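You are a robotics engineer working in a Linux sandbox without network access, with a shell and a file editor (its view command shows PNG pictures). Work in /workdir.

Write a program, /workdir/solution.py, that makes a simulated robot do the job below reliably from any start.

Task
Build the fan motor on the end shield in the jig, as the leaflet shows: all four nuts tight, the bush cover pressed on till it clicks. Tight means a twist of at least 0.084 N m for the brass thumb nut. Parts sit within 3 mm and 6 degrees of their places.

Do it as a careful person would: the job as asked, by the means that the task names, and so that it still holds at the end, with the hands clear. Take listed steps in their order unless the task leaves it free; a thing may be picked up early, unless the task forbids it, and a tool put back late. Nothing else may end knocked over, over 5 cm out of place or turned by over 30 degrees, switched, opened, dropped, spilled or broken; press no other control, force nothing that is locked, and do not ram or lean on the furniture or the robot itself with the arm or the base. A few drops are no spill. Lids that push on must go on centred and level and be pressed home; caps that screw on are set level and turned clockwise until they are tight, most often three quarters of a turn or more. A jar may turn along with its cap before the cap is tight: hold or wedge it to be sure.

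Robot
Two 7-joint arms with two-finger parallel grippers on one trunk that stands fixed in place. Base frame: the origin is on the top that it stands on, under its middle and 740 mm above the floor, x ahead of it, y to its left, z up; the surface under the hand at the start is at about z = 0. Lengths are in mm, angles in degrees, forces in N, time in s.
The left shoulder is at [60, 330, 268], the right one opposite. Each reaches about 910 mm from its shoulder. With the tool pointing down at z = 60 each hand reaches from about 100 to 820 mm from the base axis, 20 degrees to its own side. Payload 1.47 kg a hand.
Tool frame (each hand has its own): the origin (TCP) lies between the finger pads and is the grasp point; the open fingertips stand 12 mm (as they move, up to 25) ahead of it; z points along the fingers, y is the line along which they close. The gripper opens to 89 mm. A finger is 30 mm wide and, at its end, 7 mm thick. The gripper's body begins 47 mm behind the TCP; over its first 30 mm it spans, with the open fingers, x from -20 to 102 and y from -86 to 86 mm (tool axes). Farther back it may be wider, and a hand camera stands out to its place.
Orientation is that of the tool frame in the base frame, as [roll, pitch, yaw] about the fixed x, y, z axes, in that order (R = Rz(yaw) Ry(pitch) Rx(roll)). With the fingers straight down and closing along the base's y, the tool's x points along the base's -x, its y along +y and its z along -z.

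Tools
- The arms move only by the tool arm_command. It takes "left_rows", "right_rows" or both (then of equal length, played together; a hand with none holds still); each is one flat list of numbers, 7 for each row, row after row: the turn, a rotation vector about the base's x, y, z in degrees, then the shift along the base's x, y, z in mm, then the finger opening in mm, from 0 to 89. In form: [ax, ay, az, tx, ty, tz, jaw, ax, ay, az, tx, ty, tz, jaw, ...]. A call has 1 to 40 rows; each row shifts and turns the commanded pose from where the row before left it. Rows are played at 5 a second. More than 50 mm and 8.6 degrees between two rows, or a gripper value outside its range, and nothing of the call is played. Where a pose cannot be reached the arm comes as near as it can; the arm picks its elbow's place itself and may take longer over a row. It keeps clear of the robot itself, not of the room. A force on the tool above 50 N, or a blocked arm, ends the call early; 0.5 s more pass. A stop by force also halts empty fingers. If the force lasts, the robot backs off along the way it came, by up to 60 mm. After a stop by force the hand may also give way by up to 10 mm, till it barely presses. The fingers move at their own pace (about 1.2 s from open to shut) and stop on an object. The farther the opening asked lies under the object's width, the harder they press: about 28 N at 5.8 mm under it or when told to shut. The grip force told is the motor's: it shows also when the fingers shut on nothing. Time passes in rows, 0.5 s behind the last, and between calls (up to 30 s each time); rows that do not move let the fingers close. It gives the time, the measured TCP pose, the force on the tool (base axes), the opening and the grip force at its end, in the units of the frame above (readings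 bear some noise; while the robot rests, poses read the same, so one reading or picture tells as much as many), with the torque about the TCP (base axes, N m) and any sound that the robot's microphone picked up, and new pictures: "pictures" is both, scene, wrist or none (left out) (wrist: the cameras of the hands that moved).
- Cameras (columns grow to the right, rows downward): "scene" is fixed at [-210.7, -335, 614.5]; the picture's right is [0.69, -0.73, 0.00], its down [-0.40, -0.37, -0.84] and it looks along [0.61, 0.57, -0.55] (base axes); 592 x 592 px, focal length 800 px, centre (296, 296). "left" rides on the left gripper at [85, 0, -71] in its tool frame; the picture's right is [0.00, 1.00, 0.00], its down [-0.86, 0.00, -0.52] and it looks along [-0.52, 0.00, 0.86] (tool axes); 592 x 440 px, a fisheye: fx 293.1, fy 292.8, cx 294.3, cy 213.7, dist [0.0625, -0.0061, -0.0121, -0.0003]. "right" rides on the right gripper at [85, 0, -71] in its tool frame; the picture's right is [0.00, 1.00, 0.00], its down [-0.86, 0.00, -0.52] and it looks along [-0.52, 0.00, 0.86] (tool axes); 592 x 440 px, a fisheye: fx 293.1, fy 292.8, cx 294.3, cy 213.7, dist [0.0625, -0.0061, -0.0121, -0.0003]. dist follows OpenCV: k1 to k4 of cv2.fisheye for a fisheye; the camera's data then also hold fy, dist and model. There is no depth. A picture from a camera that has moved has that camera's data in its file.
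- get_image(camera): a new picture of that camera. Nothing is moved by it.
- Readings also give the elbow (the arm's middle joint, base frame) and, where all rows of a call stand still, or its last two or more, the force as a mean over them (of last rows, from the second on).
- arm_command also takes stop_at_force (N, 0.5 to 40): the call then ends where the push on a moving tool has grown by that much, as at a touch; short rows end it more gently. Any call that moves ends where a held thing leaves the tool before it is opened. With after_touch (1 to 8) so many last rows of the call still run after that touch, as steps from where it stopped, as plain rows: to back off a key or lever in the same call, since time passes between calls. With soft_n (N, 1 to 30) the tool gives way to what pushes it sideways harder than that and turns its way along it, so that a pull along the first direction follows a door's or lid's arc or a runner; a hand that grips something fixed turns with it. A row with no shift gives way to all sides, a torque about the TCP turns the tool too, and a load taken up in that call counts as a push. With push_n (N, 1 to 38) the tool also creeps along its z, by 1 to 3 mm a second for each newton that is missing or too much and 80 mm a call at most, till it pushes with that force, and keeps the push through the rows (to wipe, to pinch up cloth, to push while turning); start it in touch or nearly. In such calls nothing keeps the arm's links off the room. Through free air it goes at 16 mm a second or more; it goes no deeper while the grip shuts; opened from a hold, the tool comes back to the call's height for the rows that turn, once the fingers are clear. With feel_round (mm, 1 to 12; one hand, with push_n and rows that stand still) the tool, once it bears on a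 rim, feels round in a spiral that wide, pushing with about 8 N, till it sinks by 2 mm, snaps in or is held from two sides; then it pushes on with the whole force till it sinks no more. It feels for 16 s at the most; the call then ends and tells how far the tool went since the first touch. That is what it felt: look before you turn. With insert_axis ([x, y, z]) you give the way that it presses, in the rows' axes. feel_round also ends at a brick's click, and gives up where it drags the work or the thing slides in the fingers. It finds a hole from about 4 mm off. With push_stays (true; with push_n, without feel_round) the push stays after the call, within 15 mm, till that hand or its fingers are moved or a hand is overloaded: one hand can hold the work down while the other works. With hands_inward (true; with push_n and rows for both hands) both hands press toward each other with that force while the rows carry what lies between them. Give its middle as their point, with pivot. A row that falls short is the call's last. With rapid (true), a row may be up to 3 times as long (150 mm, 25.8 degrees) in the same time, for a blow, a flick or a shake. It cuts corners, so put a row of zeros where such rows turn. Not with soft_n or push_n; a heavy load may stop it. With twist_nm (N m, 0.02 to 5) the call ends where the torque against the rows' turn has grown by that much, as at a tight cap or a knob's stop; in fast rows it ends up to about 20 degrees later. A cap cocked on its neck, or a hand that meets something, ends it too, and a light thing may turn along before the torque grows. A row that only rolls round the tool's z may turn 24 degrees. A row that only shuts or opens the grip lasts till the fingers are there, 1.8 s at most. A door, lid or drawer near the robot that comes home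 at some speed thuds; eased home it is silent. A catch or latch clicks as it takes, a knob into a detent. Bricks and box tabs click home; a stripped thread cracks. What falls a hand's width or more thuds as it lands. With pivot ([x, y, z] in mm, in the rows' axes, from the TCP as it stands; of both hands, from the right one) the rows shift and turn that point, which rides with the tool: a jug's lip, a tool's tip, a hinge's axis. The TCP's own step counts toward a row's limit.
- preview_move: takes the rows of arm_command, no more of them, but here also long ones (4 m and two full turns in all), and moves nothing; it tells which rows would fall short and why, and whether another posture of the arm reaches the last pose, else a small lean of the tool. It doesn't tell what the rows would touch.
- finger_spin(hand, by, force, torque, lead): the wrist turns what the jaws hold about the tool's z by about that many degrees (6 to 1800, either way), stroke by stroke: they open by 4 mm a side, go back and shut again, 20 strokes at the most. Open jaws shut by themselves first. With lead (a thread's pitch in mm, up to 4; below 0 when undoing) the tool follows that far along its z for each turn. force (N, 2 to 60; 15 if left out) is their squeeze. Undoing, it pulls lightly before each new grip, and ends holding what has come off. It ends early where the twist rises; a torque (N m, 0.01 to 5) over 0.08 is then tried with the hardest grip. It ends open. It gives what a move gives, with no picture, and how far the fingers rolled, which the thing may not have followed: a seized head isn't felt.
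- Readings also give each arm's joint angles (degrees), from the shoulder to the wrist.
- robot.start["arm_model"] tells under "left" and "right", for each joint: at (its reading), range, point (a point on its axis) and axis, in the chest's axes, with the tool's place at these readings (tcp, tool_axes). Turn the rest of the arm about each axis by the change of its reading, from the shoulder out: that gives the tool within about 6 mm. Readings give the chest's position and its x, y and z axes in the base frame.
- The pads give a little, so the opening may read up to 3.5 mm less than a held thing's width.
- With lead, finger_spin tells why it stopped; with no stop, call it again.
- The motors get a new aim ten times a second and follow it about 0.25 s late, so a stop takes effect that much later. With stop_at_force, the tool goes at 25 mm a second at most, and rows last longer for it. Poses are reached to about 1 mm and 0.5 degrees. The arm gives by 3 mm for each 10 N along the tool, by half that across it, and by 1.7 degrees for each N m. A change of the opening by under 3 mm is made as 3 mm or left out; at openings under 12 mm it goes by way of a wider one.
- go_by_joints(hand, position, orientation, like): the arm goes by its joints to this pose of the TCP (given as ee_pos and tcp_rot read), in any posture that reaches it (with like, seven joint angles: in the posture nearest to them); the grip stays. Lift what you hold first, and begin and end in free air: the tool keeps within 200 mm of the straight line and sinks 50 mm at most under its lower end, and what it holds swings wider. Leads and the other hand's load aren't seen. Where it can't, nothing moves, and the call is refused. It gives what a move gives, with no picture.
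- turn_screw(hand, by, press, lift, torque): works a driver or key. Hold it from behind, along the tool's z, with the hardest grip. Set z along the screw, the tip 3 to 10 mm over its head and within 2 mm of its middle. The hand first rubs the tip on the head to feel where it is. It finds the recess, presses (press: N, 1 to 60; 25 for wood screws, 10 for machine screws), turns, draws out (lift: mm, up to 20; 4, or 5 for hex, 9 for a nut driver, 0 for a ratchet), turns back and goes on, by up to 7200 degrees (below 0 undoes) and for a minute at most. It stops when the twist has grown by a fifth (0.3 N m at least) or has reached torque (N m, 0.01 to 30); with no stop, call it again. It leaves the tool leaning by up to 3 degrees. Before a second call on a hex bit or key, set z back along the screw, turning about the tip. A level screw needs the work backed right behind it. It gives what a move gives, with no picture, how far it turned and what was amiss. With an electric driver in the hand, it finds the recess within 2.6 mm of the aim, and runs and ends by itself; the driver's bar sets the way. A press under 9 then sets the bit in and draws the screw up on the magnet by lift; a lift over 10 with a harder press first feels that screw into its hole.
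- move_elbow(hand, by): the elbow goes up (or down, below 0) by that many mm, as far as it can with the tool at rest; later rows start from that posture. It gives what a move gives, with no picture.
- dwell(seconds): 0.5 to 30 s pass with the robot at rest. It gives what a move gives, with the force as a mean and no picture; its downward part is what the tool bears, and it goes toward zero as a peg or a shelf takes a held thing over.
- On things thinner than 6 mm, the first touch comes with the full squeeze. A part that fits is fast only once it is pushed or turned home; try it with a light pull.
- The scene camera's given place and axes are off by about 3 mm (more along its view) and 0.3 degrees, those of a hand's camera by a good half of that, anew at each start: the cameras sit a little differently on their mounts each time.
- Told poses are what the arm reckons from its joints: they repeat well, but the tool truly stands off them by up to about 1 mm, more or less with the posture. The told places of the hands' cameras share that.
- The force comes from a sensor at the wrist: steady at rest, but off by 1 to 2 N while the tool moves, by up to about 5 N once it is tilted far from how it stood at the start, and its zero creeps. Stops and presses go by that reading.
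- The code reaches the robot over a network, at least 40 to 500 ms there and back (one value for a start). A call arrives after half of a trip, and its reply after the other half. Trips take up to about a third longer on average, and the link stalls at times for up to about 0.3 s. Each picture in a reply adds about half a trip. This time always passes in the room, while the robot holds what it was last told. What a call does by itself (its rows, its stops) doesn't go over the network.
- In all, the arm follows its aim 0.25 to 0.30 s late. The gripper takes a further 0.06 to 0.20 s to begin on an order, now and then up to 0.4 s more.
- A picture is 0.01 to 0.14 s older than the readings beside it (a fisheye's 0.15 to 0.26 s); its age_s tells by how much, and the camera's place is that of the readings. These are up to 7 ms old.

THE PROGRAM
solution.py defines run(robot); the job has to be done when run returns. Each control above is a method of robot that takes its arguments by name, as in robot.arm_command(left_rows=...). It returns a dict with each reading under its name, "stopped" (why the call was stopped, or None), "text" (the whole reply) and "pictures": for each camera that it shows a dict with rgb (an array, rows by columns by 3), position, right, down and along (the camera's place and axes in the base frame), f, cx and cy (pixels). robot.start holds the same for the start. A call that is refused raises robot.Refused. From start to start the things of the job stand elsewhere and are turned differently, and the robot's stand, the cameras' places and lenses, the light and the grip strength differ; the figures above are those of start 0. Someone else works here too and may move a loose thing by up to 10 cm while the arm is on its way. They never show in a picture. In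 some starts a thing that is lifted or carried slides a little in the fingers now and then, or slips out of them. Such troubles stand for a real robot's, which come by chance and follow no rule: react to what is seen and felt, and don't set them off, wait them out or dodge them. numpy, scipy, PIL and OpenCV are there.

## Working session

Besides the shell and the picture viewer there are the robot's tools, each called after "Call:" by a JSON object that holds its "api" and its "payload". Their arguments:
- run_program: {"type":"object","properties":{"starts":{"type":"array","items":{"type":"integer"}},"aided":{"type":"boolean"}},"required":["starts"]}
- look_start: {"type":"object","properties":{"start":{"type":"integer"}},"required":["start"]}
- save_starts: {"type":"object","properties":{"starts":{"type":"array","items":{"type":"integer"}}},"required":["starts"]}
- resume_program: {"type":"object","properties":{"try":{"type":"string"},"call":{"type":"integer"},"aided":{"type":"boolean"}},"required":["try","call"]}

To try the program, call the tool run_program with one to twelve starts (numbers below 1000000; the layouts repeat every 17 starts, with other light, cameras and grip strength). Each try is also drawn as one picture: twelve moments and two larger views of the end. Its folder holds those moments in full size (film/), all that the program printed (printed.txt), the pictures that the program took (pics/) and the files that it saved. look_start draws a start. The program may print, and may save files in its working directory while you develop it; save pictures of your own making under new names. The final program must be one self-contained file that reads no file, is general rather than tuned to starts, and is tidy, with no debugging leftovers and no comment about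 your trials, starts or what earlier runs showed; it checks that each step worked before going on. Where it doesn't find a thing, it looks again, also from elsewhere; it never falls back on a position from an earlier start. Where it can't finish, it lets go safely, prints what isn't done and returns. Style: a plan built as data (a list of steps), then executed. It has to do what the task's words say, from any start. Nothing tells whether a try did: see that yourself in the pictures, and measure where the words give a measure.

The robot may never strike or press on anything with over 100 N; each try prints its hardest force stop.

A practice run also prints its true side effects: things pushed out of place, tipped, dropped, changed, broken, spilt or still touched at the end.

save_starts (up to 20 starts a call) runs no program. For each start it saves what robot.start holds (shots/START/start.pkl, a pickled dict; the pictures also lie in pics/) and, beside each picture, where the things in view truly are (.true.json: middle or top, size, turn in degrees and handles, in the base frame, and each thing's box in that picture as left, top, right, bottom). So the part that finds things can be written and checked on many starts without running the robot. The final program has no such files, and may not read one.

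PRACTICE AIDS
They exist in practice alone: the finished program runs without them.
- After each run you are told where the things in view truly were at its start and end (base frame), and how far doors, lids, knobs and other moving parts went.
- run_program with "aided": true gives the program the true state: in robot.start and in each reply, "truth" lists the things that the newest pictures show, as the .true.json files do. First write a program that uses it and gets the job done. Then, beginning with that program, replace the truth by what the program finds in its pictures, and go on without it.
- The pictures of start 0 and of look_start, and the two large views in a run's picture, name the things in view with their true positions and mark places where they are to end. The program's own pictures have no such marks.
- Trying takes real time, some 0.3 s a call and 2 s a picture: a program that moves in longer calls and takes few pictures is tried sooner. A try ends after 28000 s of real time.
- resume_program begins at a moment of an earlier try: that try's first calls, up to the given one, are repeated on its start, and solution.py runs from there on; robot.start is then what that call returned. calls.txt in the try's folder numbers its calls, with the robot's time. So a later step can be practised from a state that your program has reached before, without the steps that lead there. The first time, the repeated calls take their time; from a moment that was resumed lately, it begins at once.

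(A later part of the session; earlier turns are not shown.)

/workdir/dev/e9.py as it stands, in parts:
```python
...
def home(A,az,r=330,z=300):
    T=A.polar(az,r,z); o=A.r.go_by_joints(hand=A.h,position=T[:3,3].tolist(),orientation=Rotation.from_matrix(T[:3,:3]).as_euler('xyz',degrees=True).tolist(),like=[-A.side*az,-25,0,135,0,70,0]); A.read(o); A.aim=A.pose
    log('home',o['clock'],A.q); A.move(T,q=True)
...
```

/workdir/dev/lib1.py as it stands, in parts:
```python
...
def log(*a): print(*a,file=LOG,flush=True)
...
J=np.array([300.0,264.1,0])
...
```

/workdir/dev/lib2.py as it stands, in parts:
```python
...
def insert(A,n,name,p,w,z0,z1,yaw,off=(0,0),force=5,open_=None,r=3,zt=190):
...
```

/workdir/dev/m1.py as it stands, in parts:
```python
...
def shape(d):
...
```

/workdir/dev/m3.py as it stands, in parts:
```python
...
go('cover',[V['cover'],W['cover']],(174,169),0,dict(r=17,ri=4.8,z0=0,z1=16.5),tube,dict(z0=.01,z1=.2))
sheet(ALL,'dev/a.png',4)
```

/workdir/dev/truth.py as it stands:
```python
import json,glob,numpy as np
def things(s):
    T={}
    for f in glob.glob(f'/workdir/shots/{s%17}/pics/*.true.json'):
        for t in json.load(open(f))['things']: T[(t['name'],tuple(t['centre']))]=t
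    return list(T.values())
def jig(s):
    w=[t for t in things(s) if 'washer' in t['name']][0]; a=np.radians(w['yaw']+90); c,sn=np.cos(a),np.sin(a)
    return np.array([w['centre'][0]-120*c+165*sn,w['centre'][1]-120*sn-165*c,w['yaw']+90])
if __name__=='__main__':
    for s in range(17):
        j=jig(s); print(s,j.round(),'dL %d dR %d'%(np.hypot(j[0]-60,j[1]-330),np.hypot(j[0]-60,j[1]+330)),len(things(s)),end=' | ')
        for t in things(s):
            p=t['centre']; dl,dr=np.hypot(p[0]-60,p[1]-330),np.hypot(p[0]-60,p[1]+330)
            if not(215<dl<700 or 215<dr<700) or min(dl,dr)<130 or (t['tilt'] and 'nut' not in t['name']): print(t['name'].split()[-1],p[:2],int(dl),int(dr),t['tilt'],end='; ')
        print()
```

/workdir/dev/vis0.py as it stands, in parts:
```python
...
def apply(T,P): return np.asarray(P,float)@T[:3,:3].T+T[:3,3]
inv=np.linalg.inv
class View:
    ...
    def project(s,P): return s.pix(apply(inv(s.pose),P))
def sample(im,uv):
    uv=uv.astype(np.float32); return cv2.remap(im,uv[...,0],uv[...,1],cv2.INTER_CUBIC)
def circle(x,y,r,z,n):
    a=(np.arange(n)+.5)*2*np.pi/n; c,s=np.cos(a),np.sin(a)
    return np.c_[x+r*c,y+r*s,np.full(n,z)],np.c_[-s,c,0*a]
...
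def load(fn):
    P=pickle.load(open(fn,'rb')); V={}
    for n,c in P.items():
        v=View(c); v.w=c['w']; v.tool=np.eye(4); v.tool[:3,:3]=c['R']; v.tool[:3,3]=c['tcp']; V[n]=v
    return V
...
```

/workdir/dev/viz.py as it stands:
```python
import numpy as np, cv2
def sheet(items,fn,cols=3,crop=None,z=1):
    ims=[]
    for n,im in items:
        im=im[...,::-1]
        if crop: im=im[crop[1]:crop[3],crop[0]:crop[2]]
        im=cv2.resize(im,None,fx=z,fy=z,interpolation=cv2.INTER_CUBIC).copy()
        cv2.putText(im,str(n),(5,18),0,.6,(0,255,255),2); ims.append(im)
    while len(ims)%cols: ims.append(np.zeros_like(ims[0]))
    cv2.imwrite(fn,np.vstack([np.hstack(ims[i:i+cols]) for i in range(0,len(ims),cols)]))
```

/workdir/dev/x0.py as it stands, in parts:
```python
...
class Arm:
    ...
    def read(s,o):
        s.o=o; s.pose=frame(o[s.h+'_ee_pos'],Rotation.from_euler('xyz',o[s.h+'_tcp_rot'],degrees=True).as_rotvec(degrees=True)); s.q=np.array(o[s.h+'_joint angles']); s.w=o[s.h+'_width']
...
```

```bash
cd /workdir; cat > dev/m4.py <<'EOF'
import sys; sys.path.insert(0,'dev')
from vis0 import *
from viz import sheet
def ortho(c,J,z,x0,x1,y0,y1,res,grid=50):
    v=View(c); xs=np.arange(x1,x0,-res); ys=np.arange(y1,y0,-res); Y,X=np.meshgrid(ys,xs)
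    uv=v.project(apply(J,np.dstack([X,Y,0*X+z]))); im=sample(v.rgb,uv).copy()
    for x in range(int(np.ceil(x0/grid))*grid,x1,grid):
        r=int((x1-x)/res); im[r,::4]=(255,255,0); cv2.putText(im,str(x),(2,r-2),0,.4,(255,255,0))
    for y in range(int(np.ceil(y0/grid))*grid,y1,grid):
        r=int((y1-y)/res); im[::4,r]=(255,255,0); cv2.putText(im,str(y),(r+2,im.shape[0]-4),0,.4,(255,255,0))
    return im
if __name__=='__main__':
    A=pickle.load(open('runs/010_start18/P.pkl','rb')); B=pickle.load(open('runs/010_start21/P.pkl','rb'))
    it=[('z0',ortho(A['l-60'],A['J'],0,-450,450,-450,750,2,100)),('z0',ortho(B['l35'],B['J'],0,-450,450,-450,750,2,100)),('z0',ortho(A['r15'],A['J'],0,-450,450,-1000,200,2,100)),
    ('z0',ortho(A['l35'],A['J'],0,-300,600,-450,750,2,100)),('z8',ortho(B['l-15'],B['J'],8,-20,160,100,340,.4,20)),('z14',ortho(A['l-15'],A['J'],14,-20,160,100,340,.4,20))]
    sheet(it,'dev/a.png',3)
EOF
python dev/m4.py; python - <<'EOF'
import sys,pickle,numpy as np; sys.path.insert(0,'/workdir/dev')
from truth import *
print([t for t in things(9) if 'rotor' in t['name']],[t for t in things(2) if 'rotor' in t['name']])
for s in range(17,23):
    P=pickle.load(open(f'/workdir/runs/010_start{s}/P.pkl','rb')); J=np.linalg.inv(P['J']); seen={}
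    for n in P:
        if n not in('J','model'):
            for t in P[n]['truth']: seen[t['name']]=t
    print(s,[(k,(J@[*t['centre'],1]).round()[:3].tolist(),t['size'],t['yaw']) for k,t in seen.items() if 'leaf' in k or 'bin' in k])
EOF
```

```text
[{'name': 'cage rotor', 'centre': [404.0, 268.0, 15.0], 'size': [31.0, 31.0, 99.0], 'yaw': 53.0, 'tilt': 90, 'foot_top_z': [-3.0, 34.0], 'box': [350, 113, 400, 169]}] [{'name': 'cage rotor', 'centre': [339.0, 226.0, 15.0], 'size': [31.0, 31.0, 99.0], 'yaw': -179.0, 'tilt': 90, 'foot_top_z': [-6.0, 37.0], 'box': [265, 109, 334, 132]}]
17 []
18 []
19 [('parts bin', [280.0, -744.0, 63.0], [150.0, 235.0, 125.0], -88.0)]
20 []
21 []
22 []Traceback (most recent call last):
  File "/workdir/dev/m4.py", line 14, in <module>
    it=[('z0',ortho(A['l-60'],A['J'],0,-450,450,-450,750,2,100)),('z0',ortho(B['l35'],B['J'],0,-450,450,-450,750,2,100)),('z0',ortho(A['r15'],A['J'],0,-450,450,-1000,200,2,100)),
                                                                                                                               ~~~~~^^^^^^^^^^^^^^^^^^^^^^^^^^^^^^^^^^^^^^^^^^^^
  File "/workdir/dev/m4.py", line 10, in ortho
    r=int((y1-y)/res); im[::4,r]=(255,255,0); cv2.putText(im,str(y),(r+2,im.shape[0]-4),0,.4,(255,255,0))
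                       ~~^^^^^^^
IndexError: index 600 is out of bounds for axis 1 with size 600
```

View /workdir/dev/a.png

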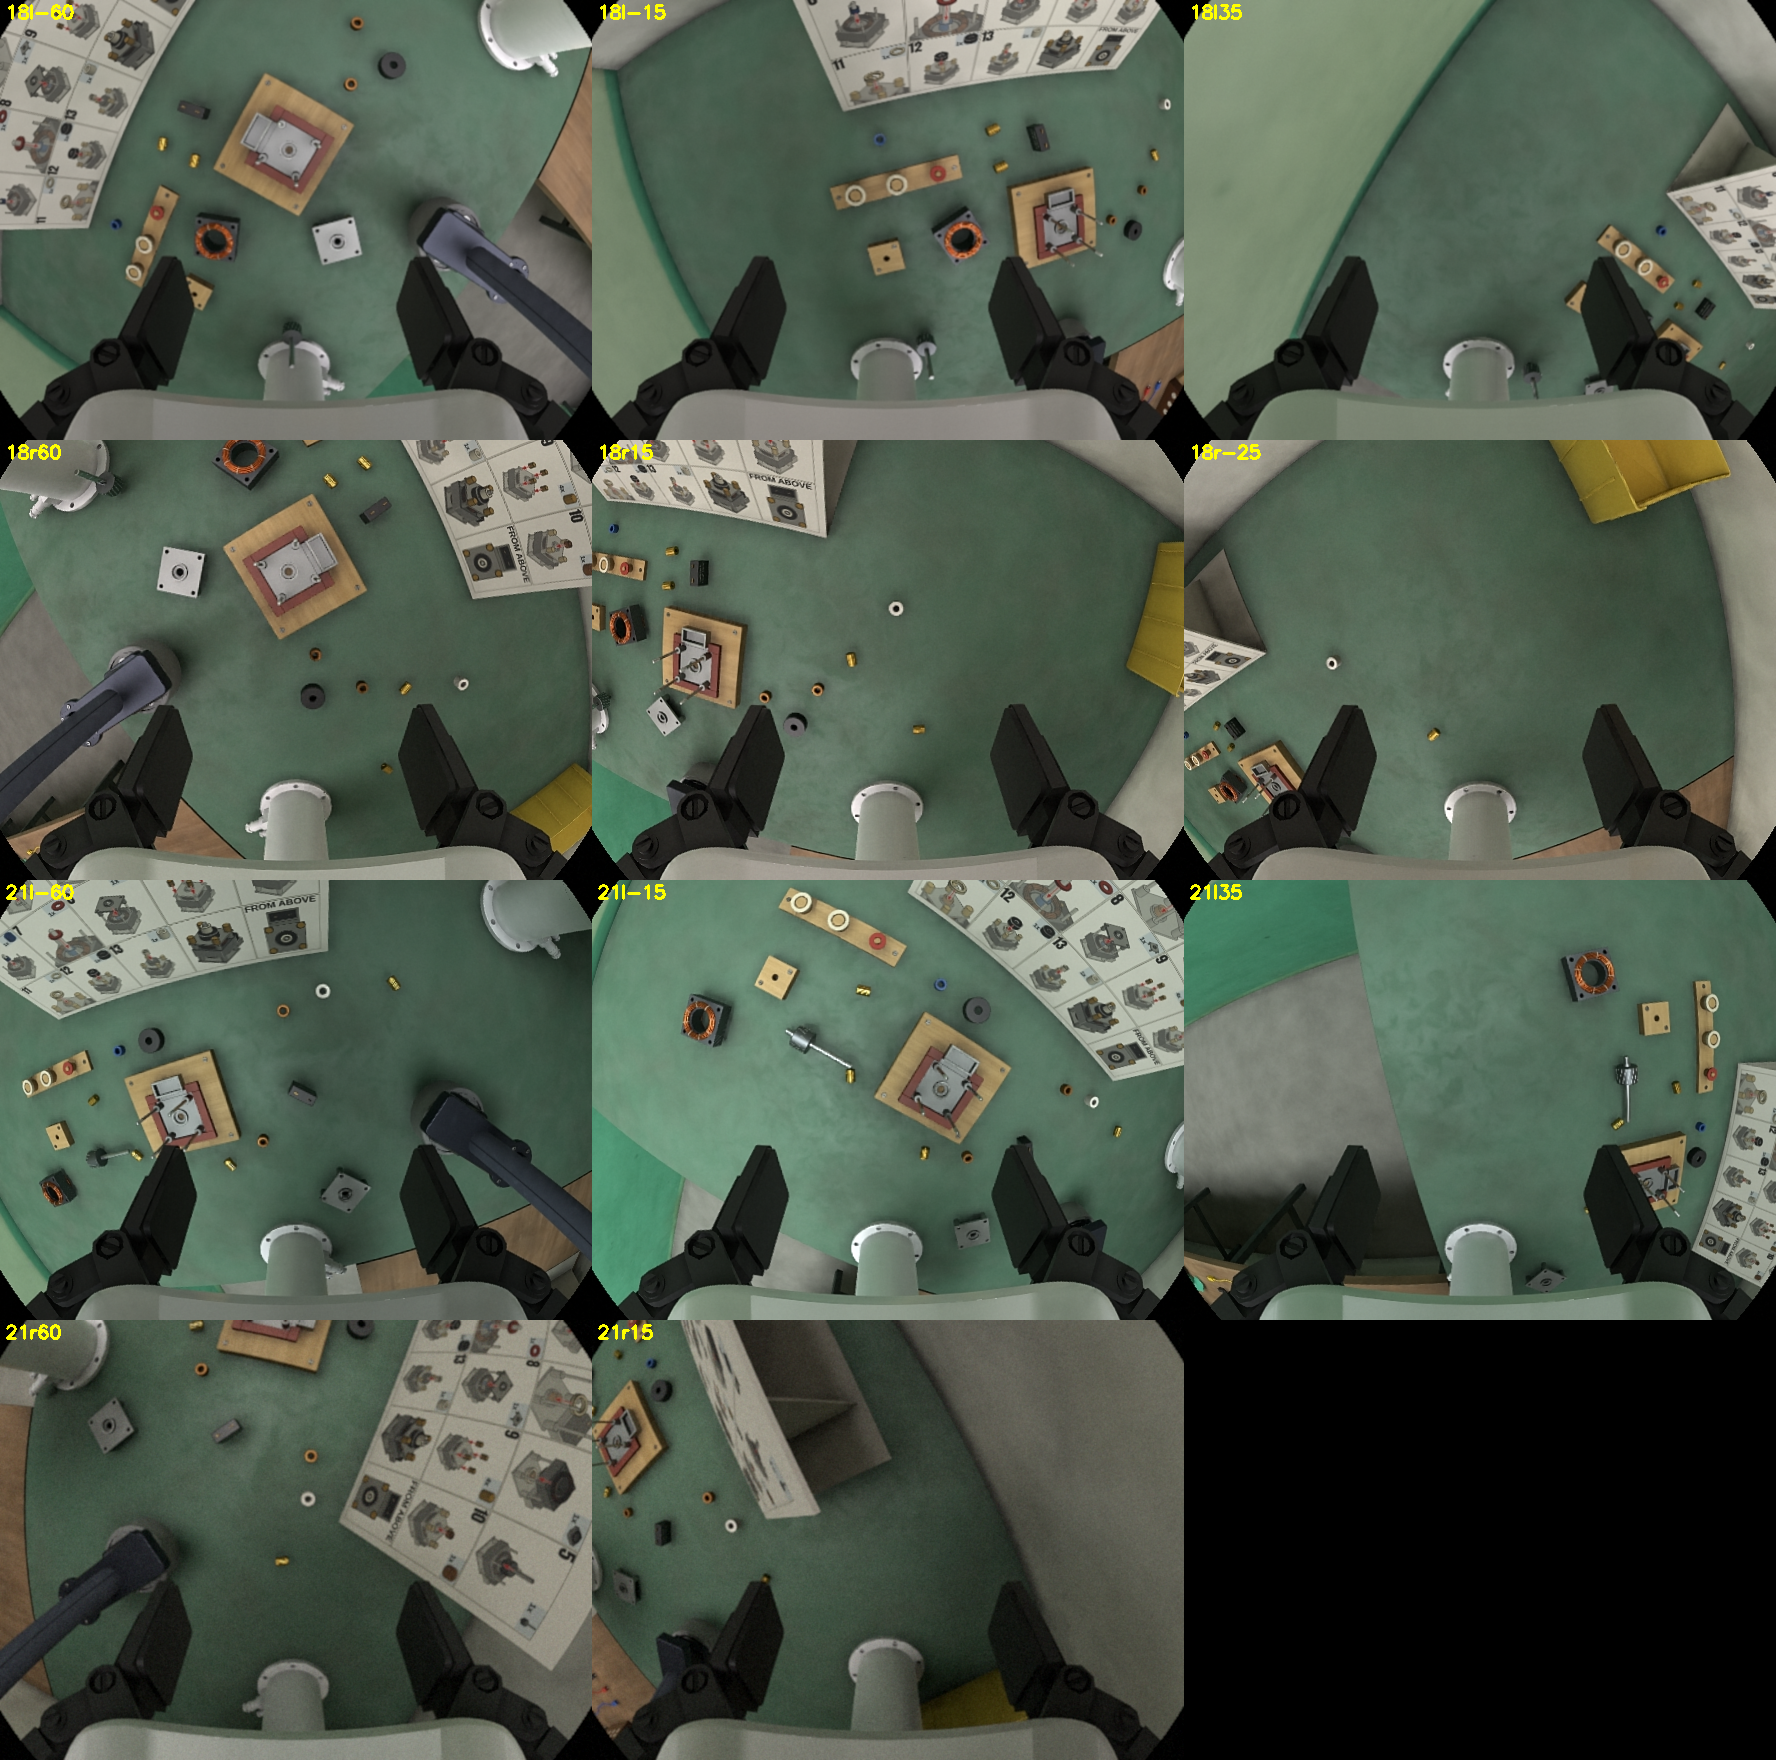

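```bash
cd /workdir; sed -i 's/r=int((x1-x)\/res); im/r=int((x1-x)\/res)-1; im/; s/r=int((y1-y)\/res); im/r=int((y1-y)\/res)-1; im/' dev/m4.py; python dev/m4.py && echo ok
```

```text
ok
```

View /workdir/dev/a.png

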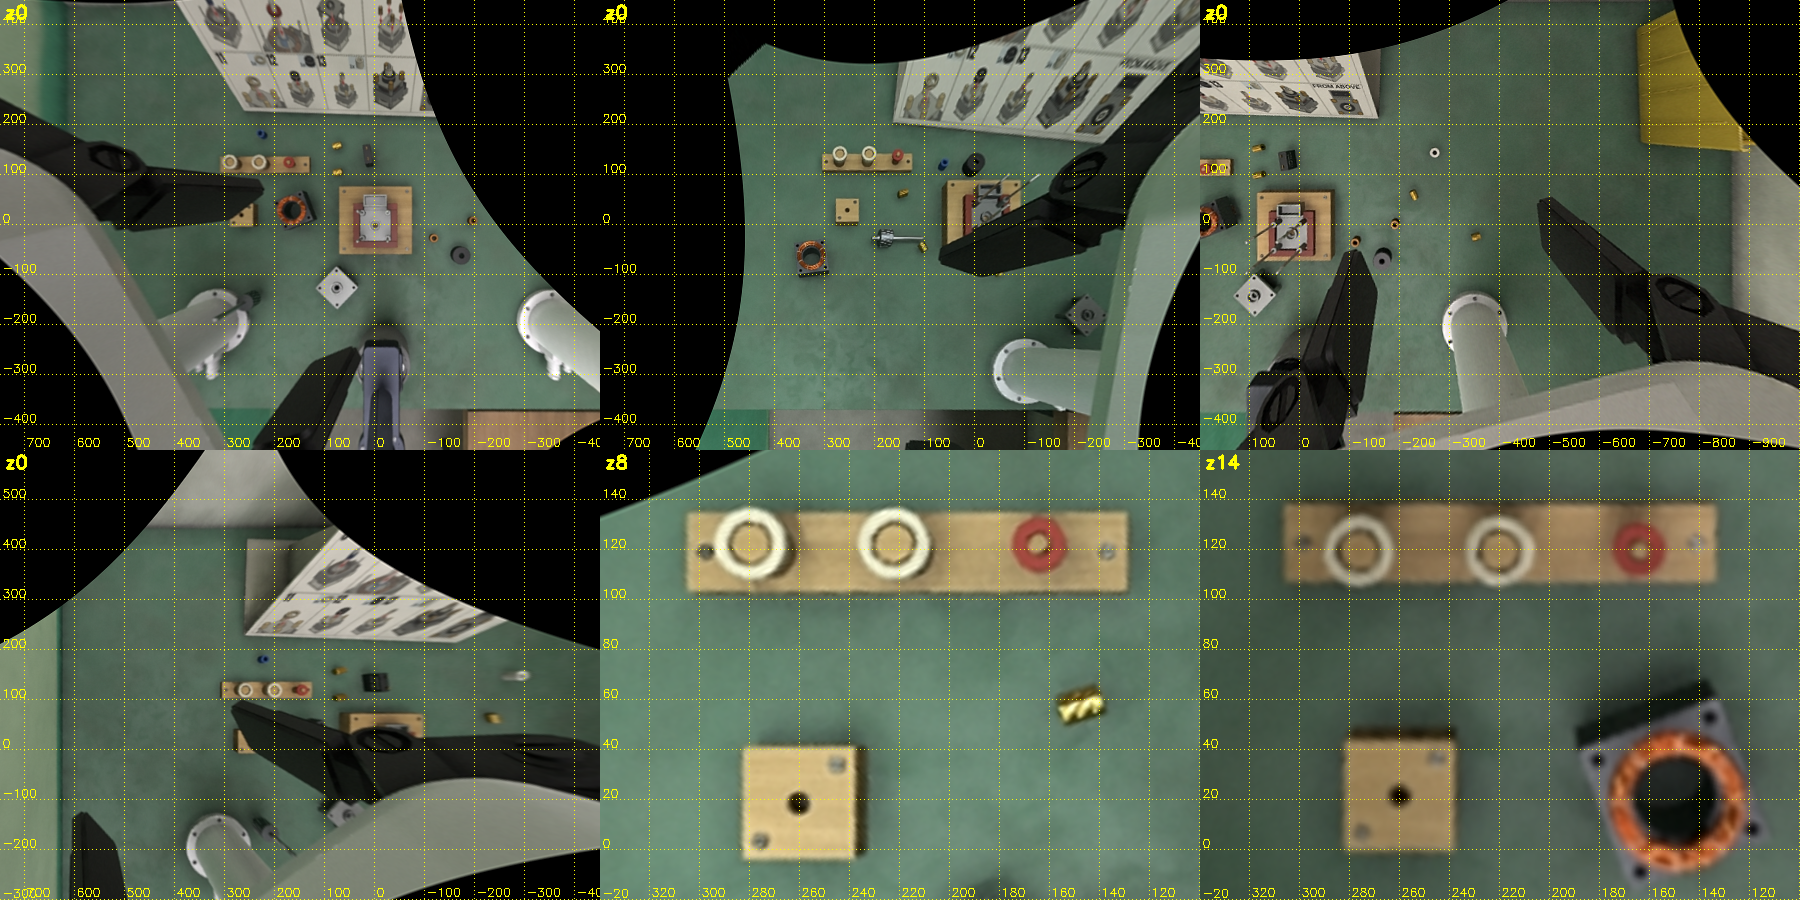

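```bash
mkdir -p /workdir/src; cd /workdir; cat > src/a_geometry.py <<'EOF'
"""Builds the fan motor on the end shield in the jig, step by step as the leaflet shows.

Lengths are in mm, angles in degrees, forces in N. A pose is a 4 x 4 matrix. The hand cameras
find the jig and the parts by matching their models; touch tells whether a part has gone home.
"""
from dataclasses import dataclass, replace
from functools import lru_cache
from itertools import product

import cv2
import numpy as np
from numpy.linalg import inv, norm
from scipy.spatial.transform import Rotation, Slerp


class Trouble(Exception):
    """Something did not go as planned; the step may be tried again."""


# ---------------------------------------------------------------- poses and solids

def frame(shift=(0, 0, 0), turn=(0, 0, 0)):
    pose = np.eye(4)
    pose[:3, :3] = Rotation.from_rotvec(turn, degrees=True).as_matrix()
    pose[:3, 3] = shift
    return pose


def raised(pose, height):
    return frame((0, 0, height)) @ pose


def apply(pose, points):
    return np.asarray(points, float) @ pose[:3, :3].T + pose[:3, 3]


def unit(vector):
    return vector / np.maximum(norm(vector, axis=-1, keepdims=True), 1e-9)


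def wrap(angle, period=360):
    return (angle + period / 2) % period - period / 2


def bearing(vector):
    return np.degrees(np.arctan2(vector[1], vector[0]))


def heading(angle):
    return np.array([np.cos(np.radians(angle)), np.sin(np.radians(angle)), 0])


def apart(one, other):
    """The level distance between two poses."""
    return norm(one[:2, 3] - other[:2, 3])


def turn_between(one, other):
    return np.degrees(Rotation.from_matrix(one[:3, :3].T @ other[:3, :3]).magnitude())


def line(start, end):
    return np.linspace(start, end, int(np.clip(norm(np.subtract(end, start)) / 1.5, 2, 30)) + 1)


@dataclass(frozen=True)
class Round:
    """A cylinder along z, maybe with a bore. One without height is only a ring to look for."""
    radius: float
    low: float
    high: float
    x: float = 0
    y: float = 0
    bore: float = 0

    def at(self, angle, radius, height):
        return np.stack(np.broadcast_arrays(self.x + radius * np.cos(angle),
                                            self.y + radius * np.sin(angle), height), -1)

    def edges(self, eye):
        rings = {(radius, height) for radius in (self.radius, self.bore) if radius
                 for height in (self.low, self.high)}
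        edges = [self.at(np.linspace(0, 2 * np.pi, int(np.clip(4 * radius, 10, 60))), radius, height)
                 for radius, height in sorted(rings)]
        if self.high > self.low:
            way = eye[:2] - (self.x, self.y)
            spread = np.arccos(self.radius / max(norm(way), self.radius))
            for angle in np.arctan2(way[1], way[0]) + np.array([spread, -spread]):
                edges.append(line(self.at(angle, self.radius, self.low), self.at(angle, self.radius, self.high)))
        return edges

    def crossing(self, start, way, grow):
        """For which t the lines start + t * way enter and leave."""
        offset = start[..., :2] - (self.x, self.y)
        square = (way[..., :2] ** 2).sum(-1)
        middle = -(offset * way[..., :2]).sum(-1) / square
        half = np.sqrt(np.maximum(middle ** 2 - ((offset ** 2).sum(-1) - (self.radius + grow) ** 2) / square, 0))
        low, high = ((level - start[..., 2]) / way[..., 2] for level in (self.low - grow, self.high + grow))
        half = half * (self.high > self.low)
        return np.maximum(middle - half, np.minimum(low, high)), np.minimum(middle + half, np.maximum(low, high))

    def distance(self, points):
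        side = np.hypot(points[..., 0] - self.x, points[..., 1] - self.y) - self.radius
        end = np.maximum(self.low - points[..., 2], points[..., 2] - self.high)
        return np.hypot(np.maximum(side, 0), np.maximum(end, 0)) + np.minimum(np.maximum(side, end), 0)


@dataclass(frozen=True)
class Block:
    """A box, given by its range along each axis."""
    x: tuple
    y: tuple
    z: tuple

    def edges(self, eye):
        corners = list(product(self.x, self.y, self.z))
        return [line(a, b) for a, b in product(corners, corners) if a < b and np.not_equal(a, b).sum() == 1]

    def crossing(self, start, way, grow):
        low, high = np.transpose([self.x, self.y, self.z])
        near, far = (low - grow - start) / way, (high + grow - start) / way
        return np.minimum(near, far).max(-1), np.maximum(near, far).min(-1)

    def distance(self, points):
        low, high = np.transpose([self.x, self.y, self.z])
        beyond = np.maximum(low - points, points - high)
        return norm(np.maximum(beyond, 0), axis=-1) + np.minimum(beyond.max(-1), 0)


@lru_cache(maxsize=None)
def wireframe(shape):
    return np.vstack([edge[::2] for solid in shape for edge in solid.edges(np.array([1e4, 0, 0]))])


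@dataclass(eq=False)
class Body:
    """A tuple of solids at a pose."""
    shape: tuple
    pose: np.ndarray

    def moved(self, by):
        return replace(self, pose=by @ self.pose)

    def points(self):
        return apply(self.pose, wireframe(self.shape))

    def distance(self, points):
        local = apply(inv(self.pose), points)
        return np.min([solid.distance(local) for solid in self.shape], axis=0)

    def hides(self, points, eye, grow=-0.15):
        back = inv(self.pose)
        start = apply(back, points)
        way = apply(back, eye) - start
        way[abs(way) < 1e-6] = 1e-6
        hidden = np.zeros(start.shape[:-1], bool)
        for solid in self.shape:
            enter, leave = solid.crossing(start, way, grow)
            hidden |= (enter < leave) & (leave > 0) & (enter < 1)
        return hidden
EOF
cat > src/b_models.py <<'EOF'


# ---------------------------------------------------------------- the hand, the bench and the parts

CAMERA = frame((85, 0, -70.5), (0, -31.15, 0)) @ frame(turn=(0, 0, -90))
STUDS = ((-23, -23), (-23, 23), (23, 23), (23, -23))


def reach_of_tips(width):
    """How far the fingertips stand ahead of the TCP."""
    return np.sqrt(55 ** 2 - (width / 2 - 9) ** 2) - 30.04


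@lru_cache(maxsize=None)
def hand_shape(width):
    half, tip = width / 2, reach_of_tips(width)
    knuckle = max(60, half + 42)
    finger = [((-15, 15), (half, half + 7), (tip - 40, tip)),
              ((-9, 9), (half, half + 13), (tip - 55, tip - 9)),
              ((-8, 8), (half, half + 26), (tip - 62, tip - 36)),
              ((-8, 8), (half, knuckle), (-80, tip - 52))]
    return (*(Block(x, side, z) for x, y, z in finger for side in (y, (-y[1], -y[0]))),
            Block((-21, 21), (-52, 52), (-80, -47)), Block((-38, 38), (-52, 52), (-165, -80)),
            Block((-55, -30), (-18, 18), (-123, -80)), Block((38, 112), (-17, 17), (-125, -78)),
            Round(50, -290, -165))


JIG = (Block((-54.6, 74.6), (-69.6, 69.6), (0, 20)), Block((-41.7, 41.7), (-41.7, 41.7), (20, 28)),
       *(Round(3.5, 20, 20.5, x, y) for x in (-45, 65) for y in (-60, 60)))
REAR_SHIELD = (Block((35.3, 56.7), (-21.3, 21.3), (24, 34.5)), Round(11.4, 24, 29, bore=8.7),
               *(Round(5, 24, 40.7, x, y) for x, y in STUDS), *(Round(2, 40.7, 95, x, y) for x, y in STUDS))
RACK = (Block((104, 136), (130, 306), (0, 8)), Round(5, 8, 25, 120, 165),
        Round(9, 8, 28, 120, 220), Round(9, 8, 28, 120, 275), Block((-2, 42), (238, 282), (0, 14)))
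WALLS = (Block((435, 600), (-900, 900), (0, 900)), Block((-500, 600), (615, 800), (0, 900)),
         Block((150, 435), (-900, -650), (0, 130)))
BENCH_EDGE = -365


@dataclass(frozen=True, eq=False)
class Part:
    name: str
    shape: tuple            # standing the right way up, with the middle of its foot at the origin
    colour: str
    width: float            # between the fingers
    grip: float             # the height of the fingertips over its foot
    symmetry: int = 0       # the least turn that leaves it the same; 0 if it is round

    @property
    def height(self):
        return max(wireframe(self.shape)[:, 2])


CAPACITOR = Part("capacitor", (Block((-7.5, 7.5), (-18, 18), (0, 25.5)),), "dark", 15, 15, 180)
BUSH = Part("bush", (Round(8, 0, 13, bore=4.8),), "bronze", 16, 6.5)
FELT = Part("felt ring", (Round(13.5, 0, 6, bore=8.8),), "pale", 27, 0.5)
STATOR = Part("stator", (Block((-29, 29), (-29, 29), (8.5, 31.5)), Round(25.7, 0, 41, bore=17.5),
                         *(Round(2.65, 31.5, 31.5, x, y) for x, y in STUDS)), "copper", 58, 14, 90)
ROTOR = Part("rotor", (Round(15.5, 12, 38), Round(4, 0, 99.5)), "grey", 8, 80)
SPACER = Part("spacer", (Round(7.5, 0, 12, bore=4.9),), "blue", 15, 4)
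WASHER = Part("washer", (Round(10.5, 0, 3, bore=4.6),), "red", 21, -0.5)
FRONT_SHIELD = Part("front shield", (Block((-29, 29), (-29, 29), (17, 20.5)), Round(11.4, 20.5, 25, bore=8.9),
                                     *(Round(5, 0, 17, x, y) for x, y in STUDS),
                                     *(Round(2.8, 20.5, 20.5, x, y) for x, y in STUDS)), "grey", 58, 12, 90)
NUT = Part("nut", (Round(6.5, 0, 17),), "brass", 13, 7)
COVER = Part("cover", (Round(17, 0, 16.5, bore=4.9),), "dark", 34, 8)
COLLAR = Part("collar", (Round(9, 0, 16, bore=4.9),), "pale", 18, 8)
EOF
cat > dev/t_col.py <<'EOF'
import sys,pickle,glob; sys.path.insert(0,'/workdir/dev')
for f in ('a_geometry','b_models'): exec(open(f'/workdir/src/{f}.py').read())
import vis0
NAMES={'bronze bush':BUSH,'wound stator':STATOR,'cage rotor':ROTOR,'blue spacer':SPACER,'front end shield':FRONT_SHIELD,'white shaft collar':COLLAR,'box capacitor':CAPACITOR,'brass thumb nut':NUT,'black bush cover':COVER,'felt oil ring':FELT,'red fibre washer':WASHER}
def true_pose(t):
    p=NAMES[t['name']]; h=t['size'][2]
    if t['tilt']>45: return frame(t['centre'],(0,0,t['yaw']))@frame(turn=(0,-90,0))@frame((0,0,-h/2))
    return frame((*t['centre'][:2],t['foot_top_z'][0]),(0,0,t['yaw']+(90 if p is CAPACITOR else 0)))
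if __name__=='__main__':
    from truth import things
    im=np.full((900,1800,3),255,np.uint8); cols={BUSH:(0,60,160),STATOR:None,ROTOR:(160,160,0),SPACER:(255,0,0),FRONT_SHIELD:(160,160,160),COLLAR:(255,0,255),CAPACITOR:(0,0,0),NUT:(0,220,255),COVER:(90,0,90),FELT:(200,200,255),WASHER:(0,0,255)}
    def dot(f,c):
        for l,r,b in f:
            cv2.circle(im,(int(250+r*300),int(450-b*250)),1,c,-1); cv2.circle(im,(int(1150+r*300),int(450-l*200)),1,c,-1)
    rng=np.random.default_rng(0)
    for s in range(17,23):
        P=pickle.load(open(f'/workdir/runs/010_start{s}/P.pkl','rb'))
        for n in ('l-60','r60','l-15'):
            v=vis0.View(P[n]); rgb=cv2.GaussianBlur(v.rgb.astype(np.float32),(0,0),.8); L=np.log(rgb+6)
            F=np.dstack([L.mean(-1),L[...,0]-L[...,1],L[...,2]-L[...,1]]); g=(F[...,1]<-.2)&(F[...,2]<-.08); g[300:]=0; m=np.median(F[g],0); F-=m
            if n=='r60': print(s,m.round(2),np.percentile(F[g],[1,99],axis=0).round(2).tolist())
            dot(F[g][rng.choice(g.sum(),300)],(0,200,0))
            for t in things(s):
                p=NAMES[t['name']]
                if not cols[p]: continue
                uv=v.project(Body(p.shape[:1],true_pose(t)).points())
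                if uv.min()<5 or uv[:,0].max()>585 or uv[:,1].max()>250: continue
                k=np.zeros((440,592),np.uint8); cv2.fillConvexPoly(k,cv2.convexHull(np.round(uv).astype(np.int32)),1); k=cv2.erode(k,np.ones((5,5)))>0
                if k.sum(): dot(F[k][rng.choice(k.sum(),25)],cols[p])
    for x in np.arange(-.5,1.6,.25):
        for o in (250,1150): cv2.line(im,(int(o+x*300),0),(int(o+x*300),900),(220,220,220)); cv2.putText(im,str(x),(int(o+x*300),890),0,.5,0)
    for y in np.arange(-2,2,.25): cv2.putText(im,str(y),(5,int(450-y*250)),0,.5,0); cv2.putText(im,str(y),(905,int(450-y*200)),0,.5,0)
    cv2.imwrite('/workdir/dev/a.png',im)
EOF
python dev/t_col.py
```

```text
17 [ 4.45 -0.23 -0.16] [[-0.39, -0.31, -0.07], [0.25, 0.03, 0.05]]
18 [ 4.46 -0.21 -0.19] [[-0.64, -0.33, -0.08], [0.25, 0.01, 0.03]]
19 [ 4.68 -0.38 -0.28] [[-0.55, -0.14, -0.04], [0.12, 0.18, 0.07]]
20 [ 4.38 -0.24 -0.1 ] [[-0.42, -0.14, -0.07], [0.38, 0.03, 0.02]]
21 [ 4.32 -0.22 -0.2 ] [[-0.73, -0.06, -0.05], [0.23, 0.02, 0.03]]
22 [ 4.54 -0.22 -0.14] [[-0.48, -0.05, -0.03], [0.27, 0.02, 0.03]]
```

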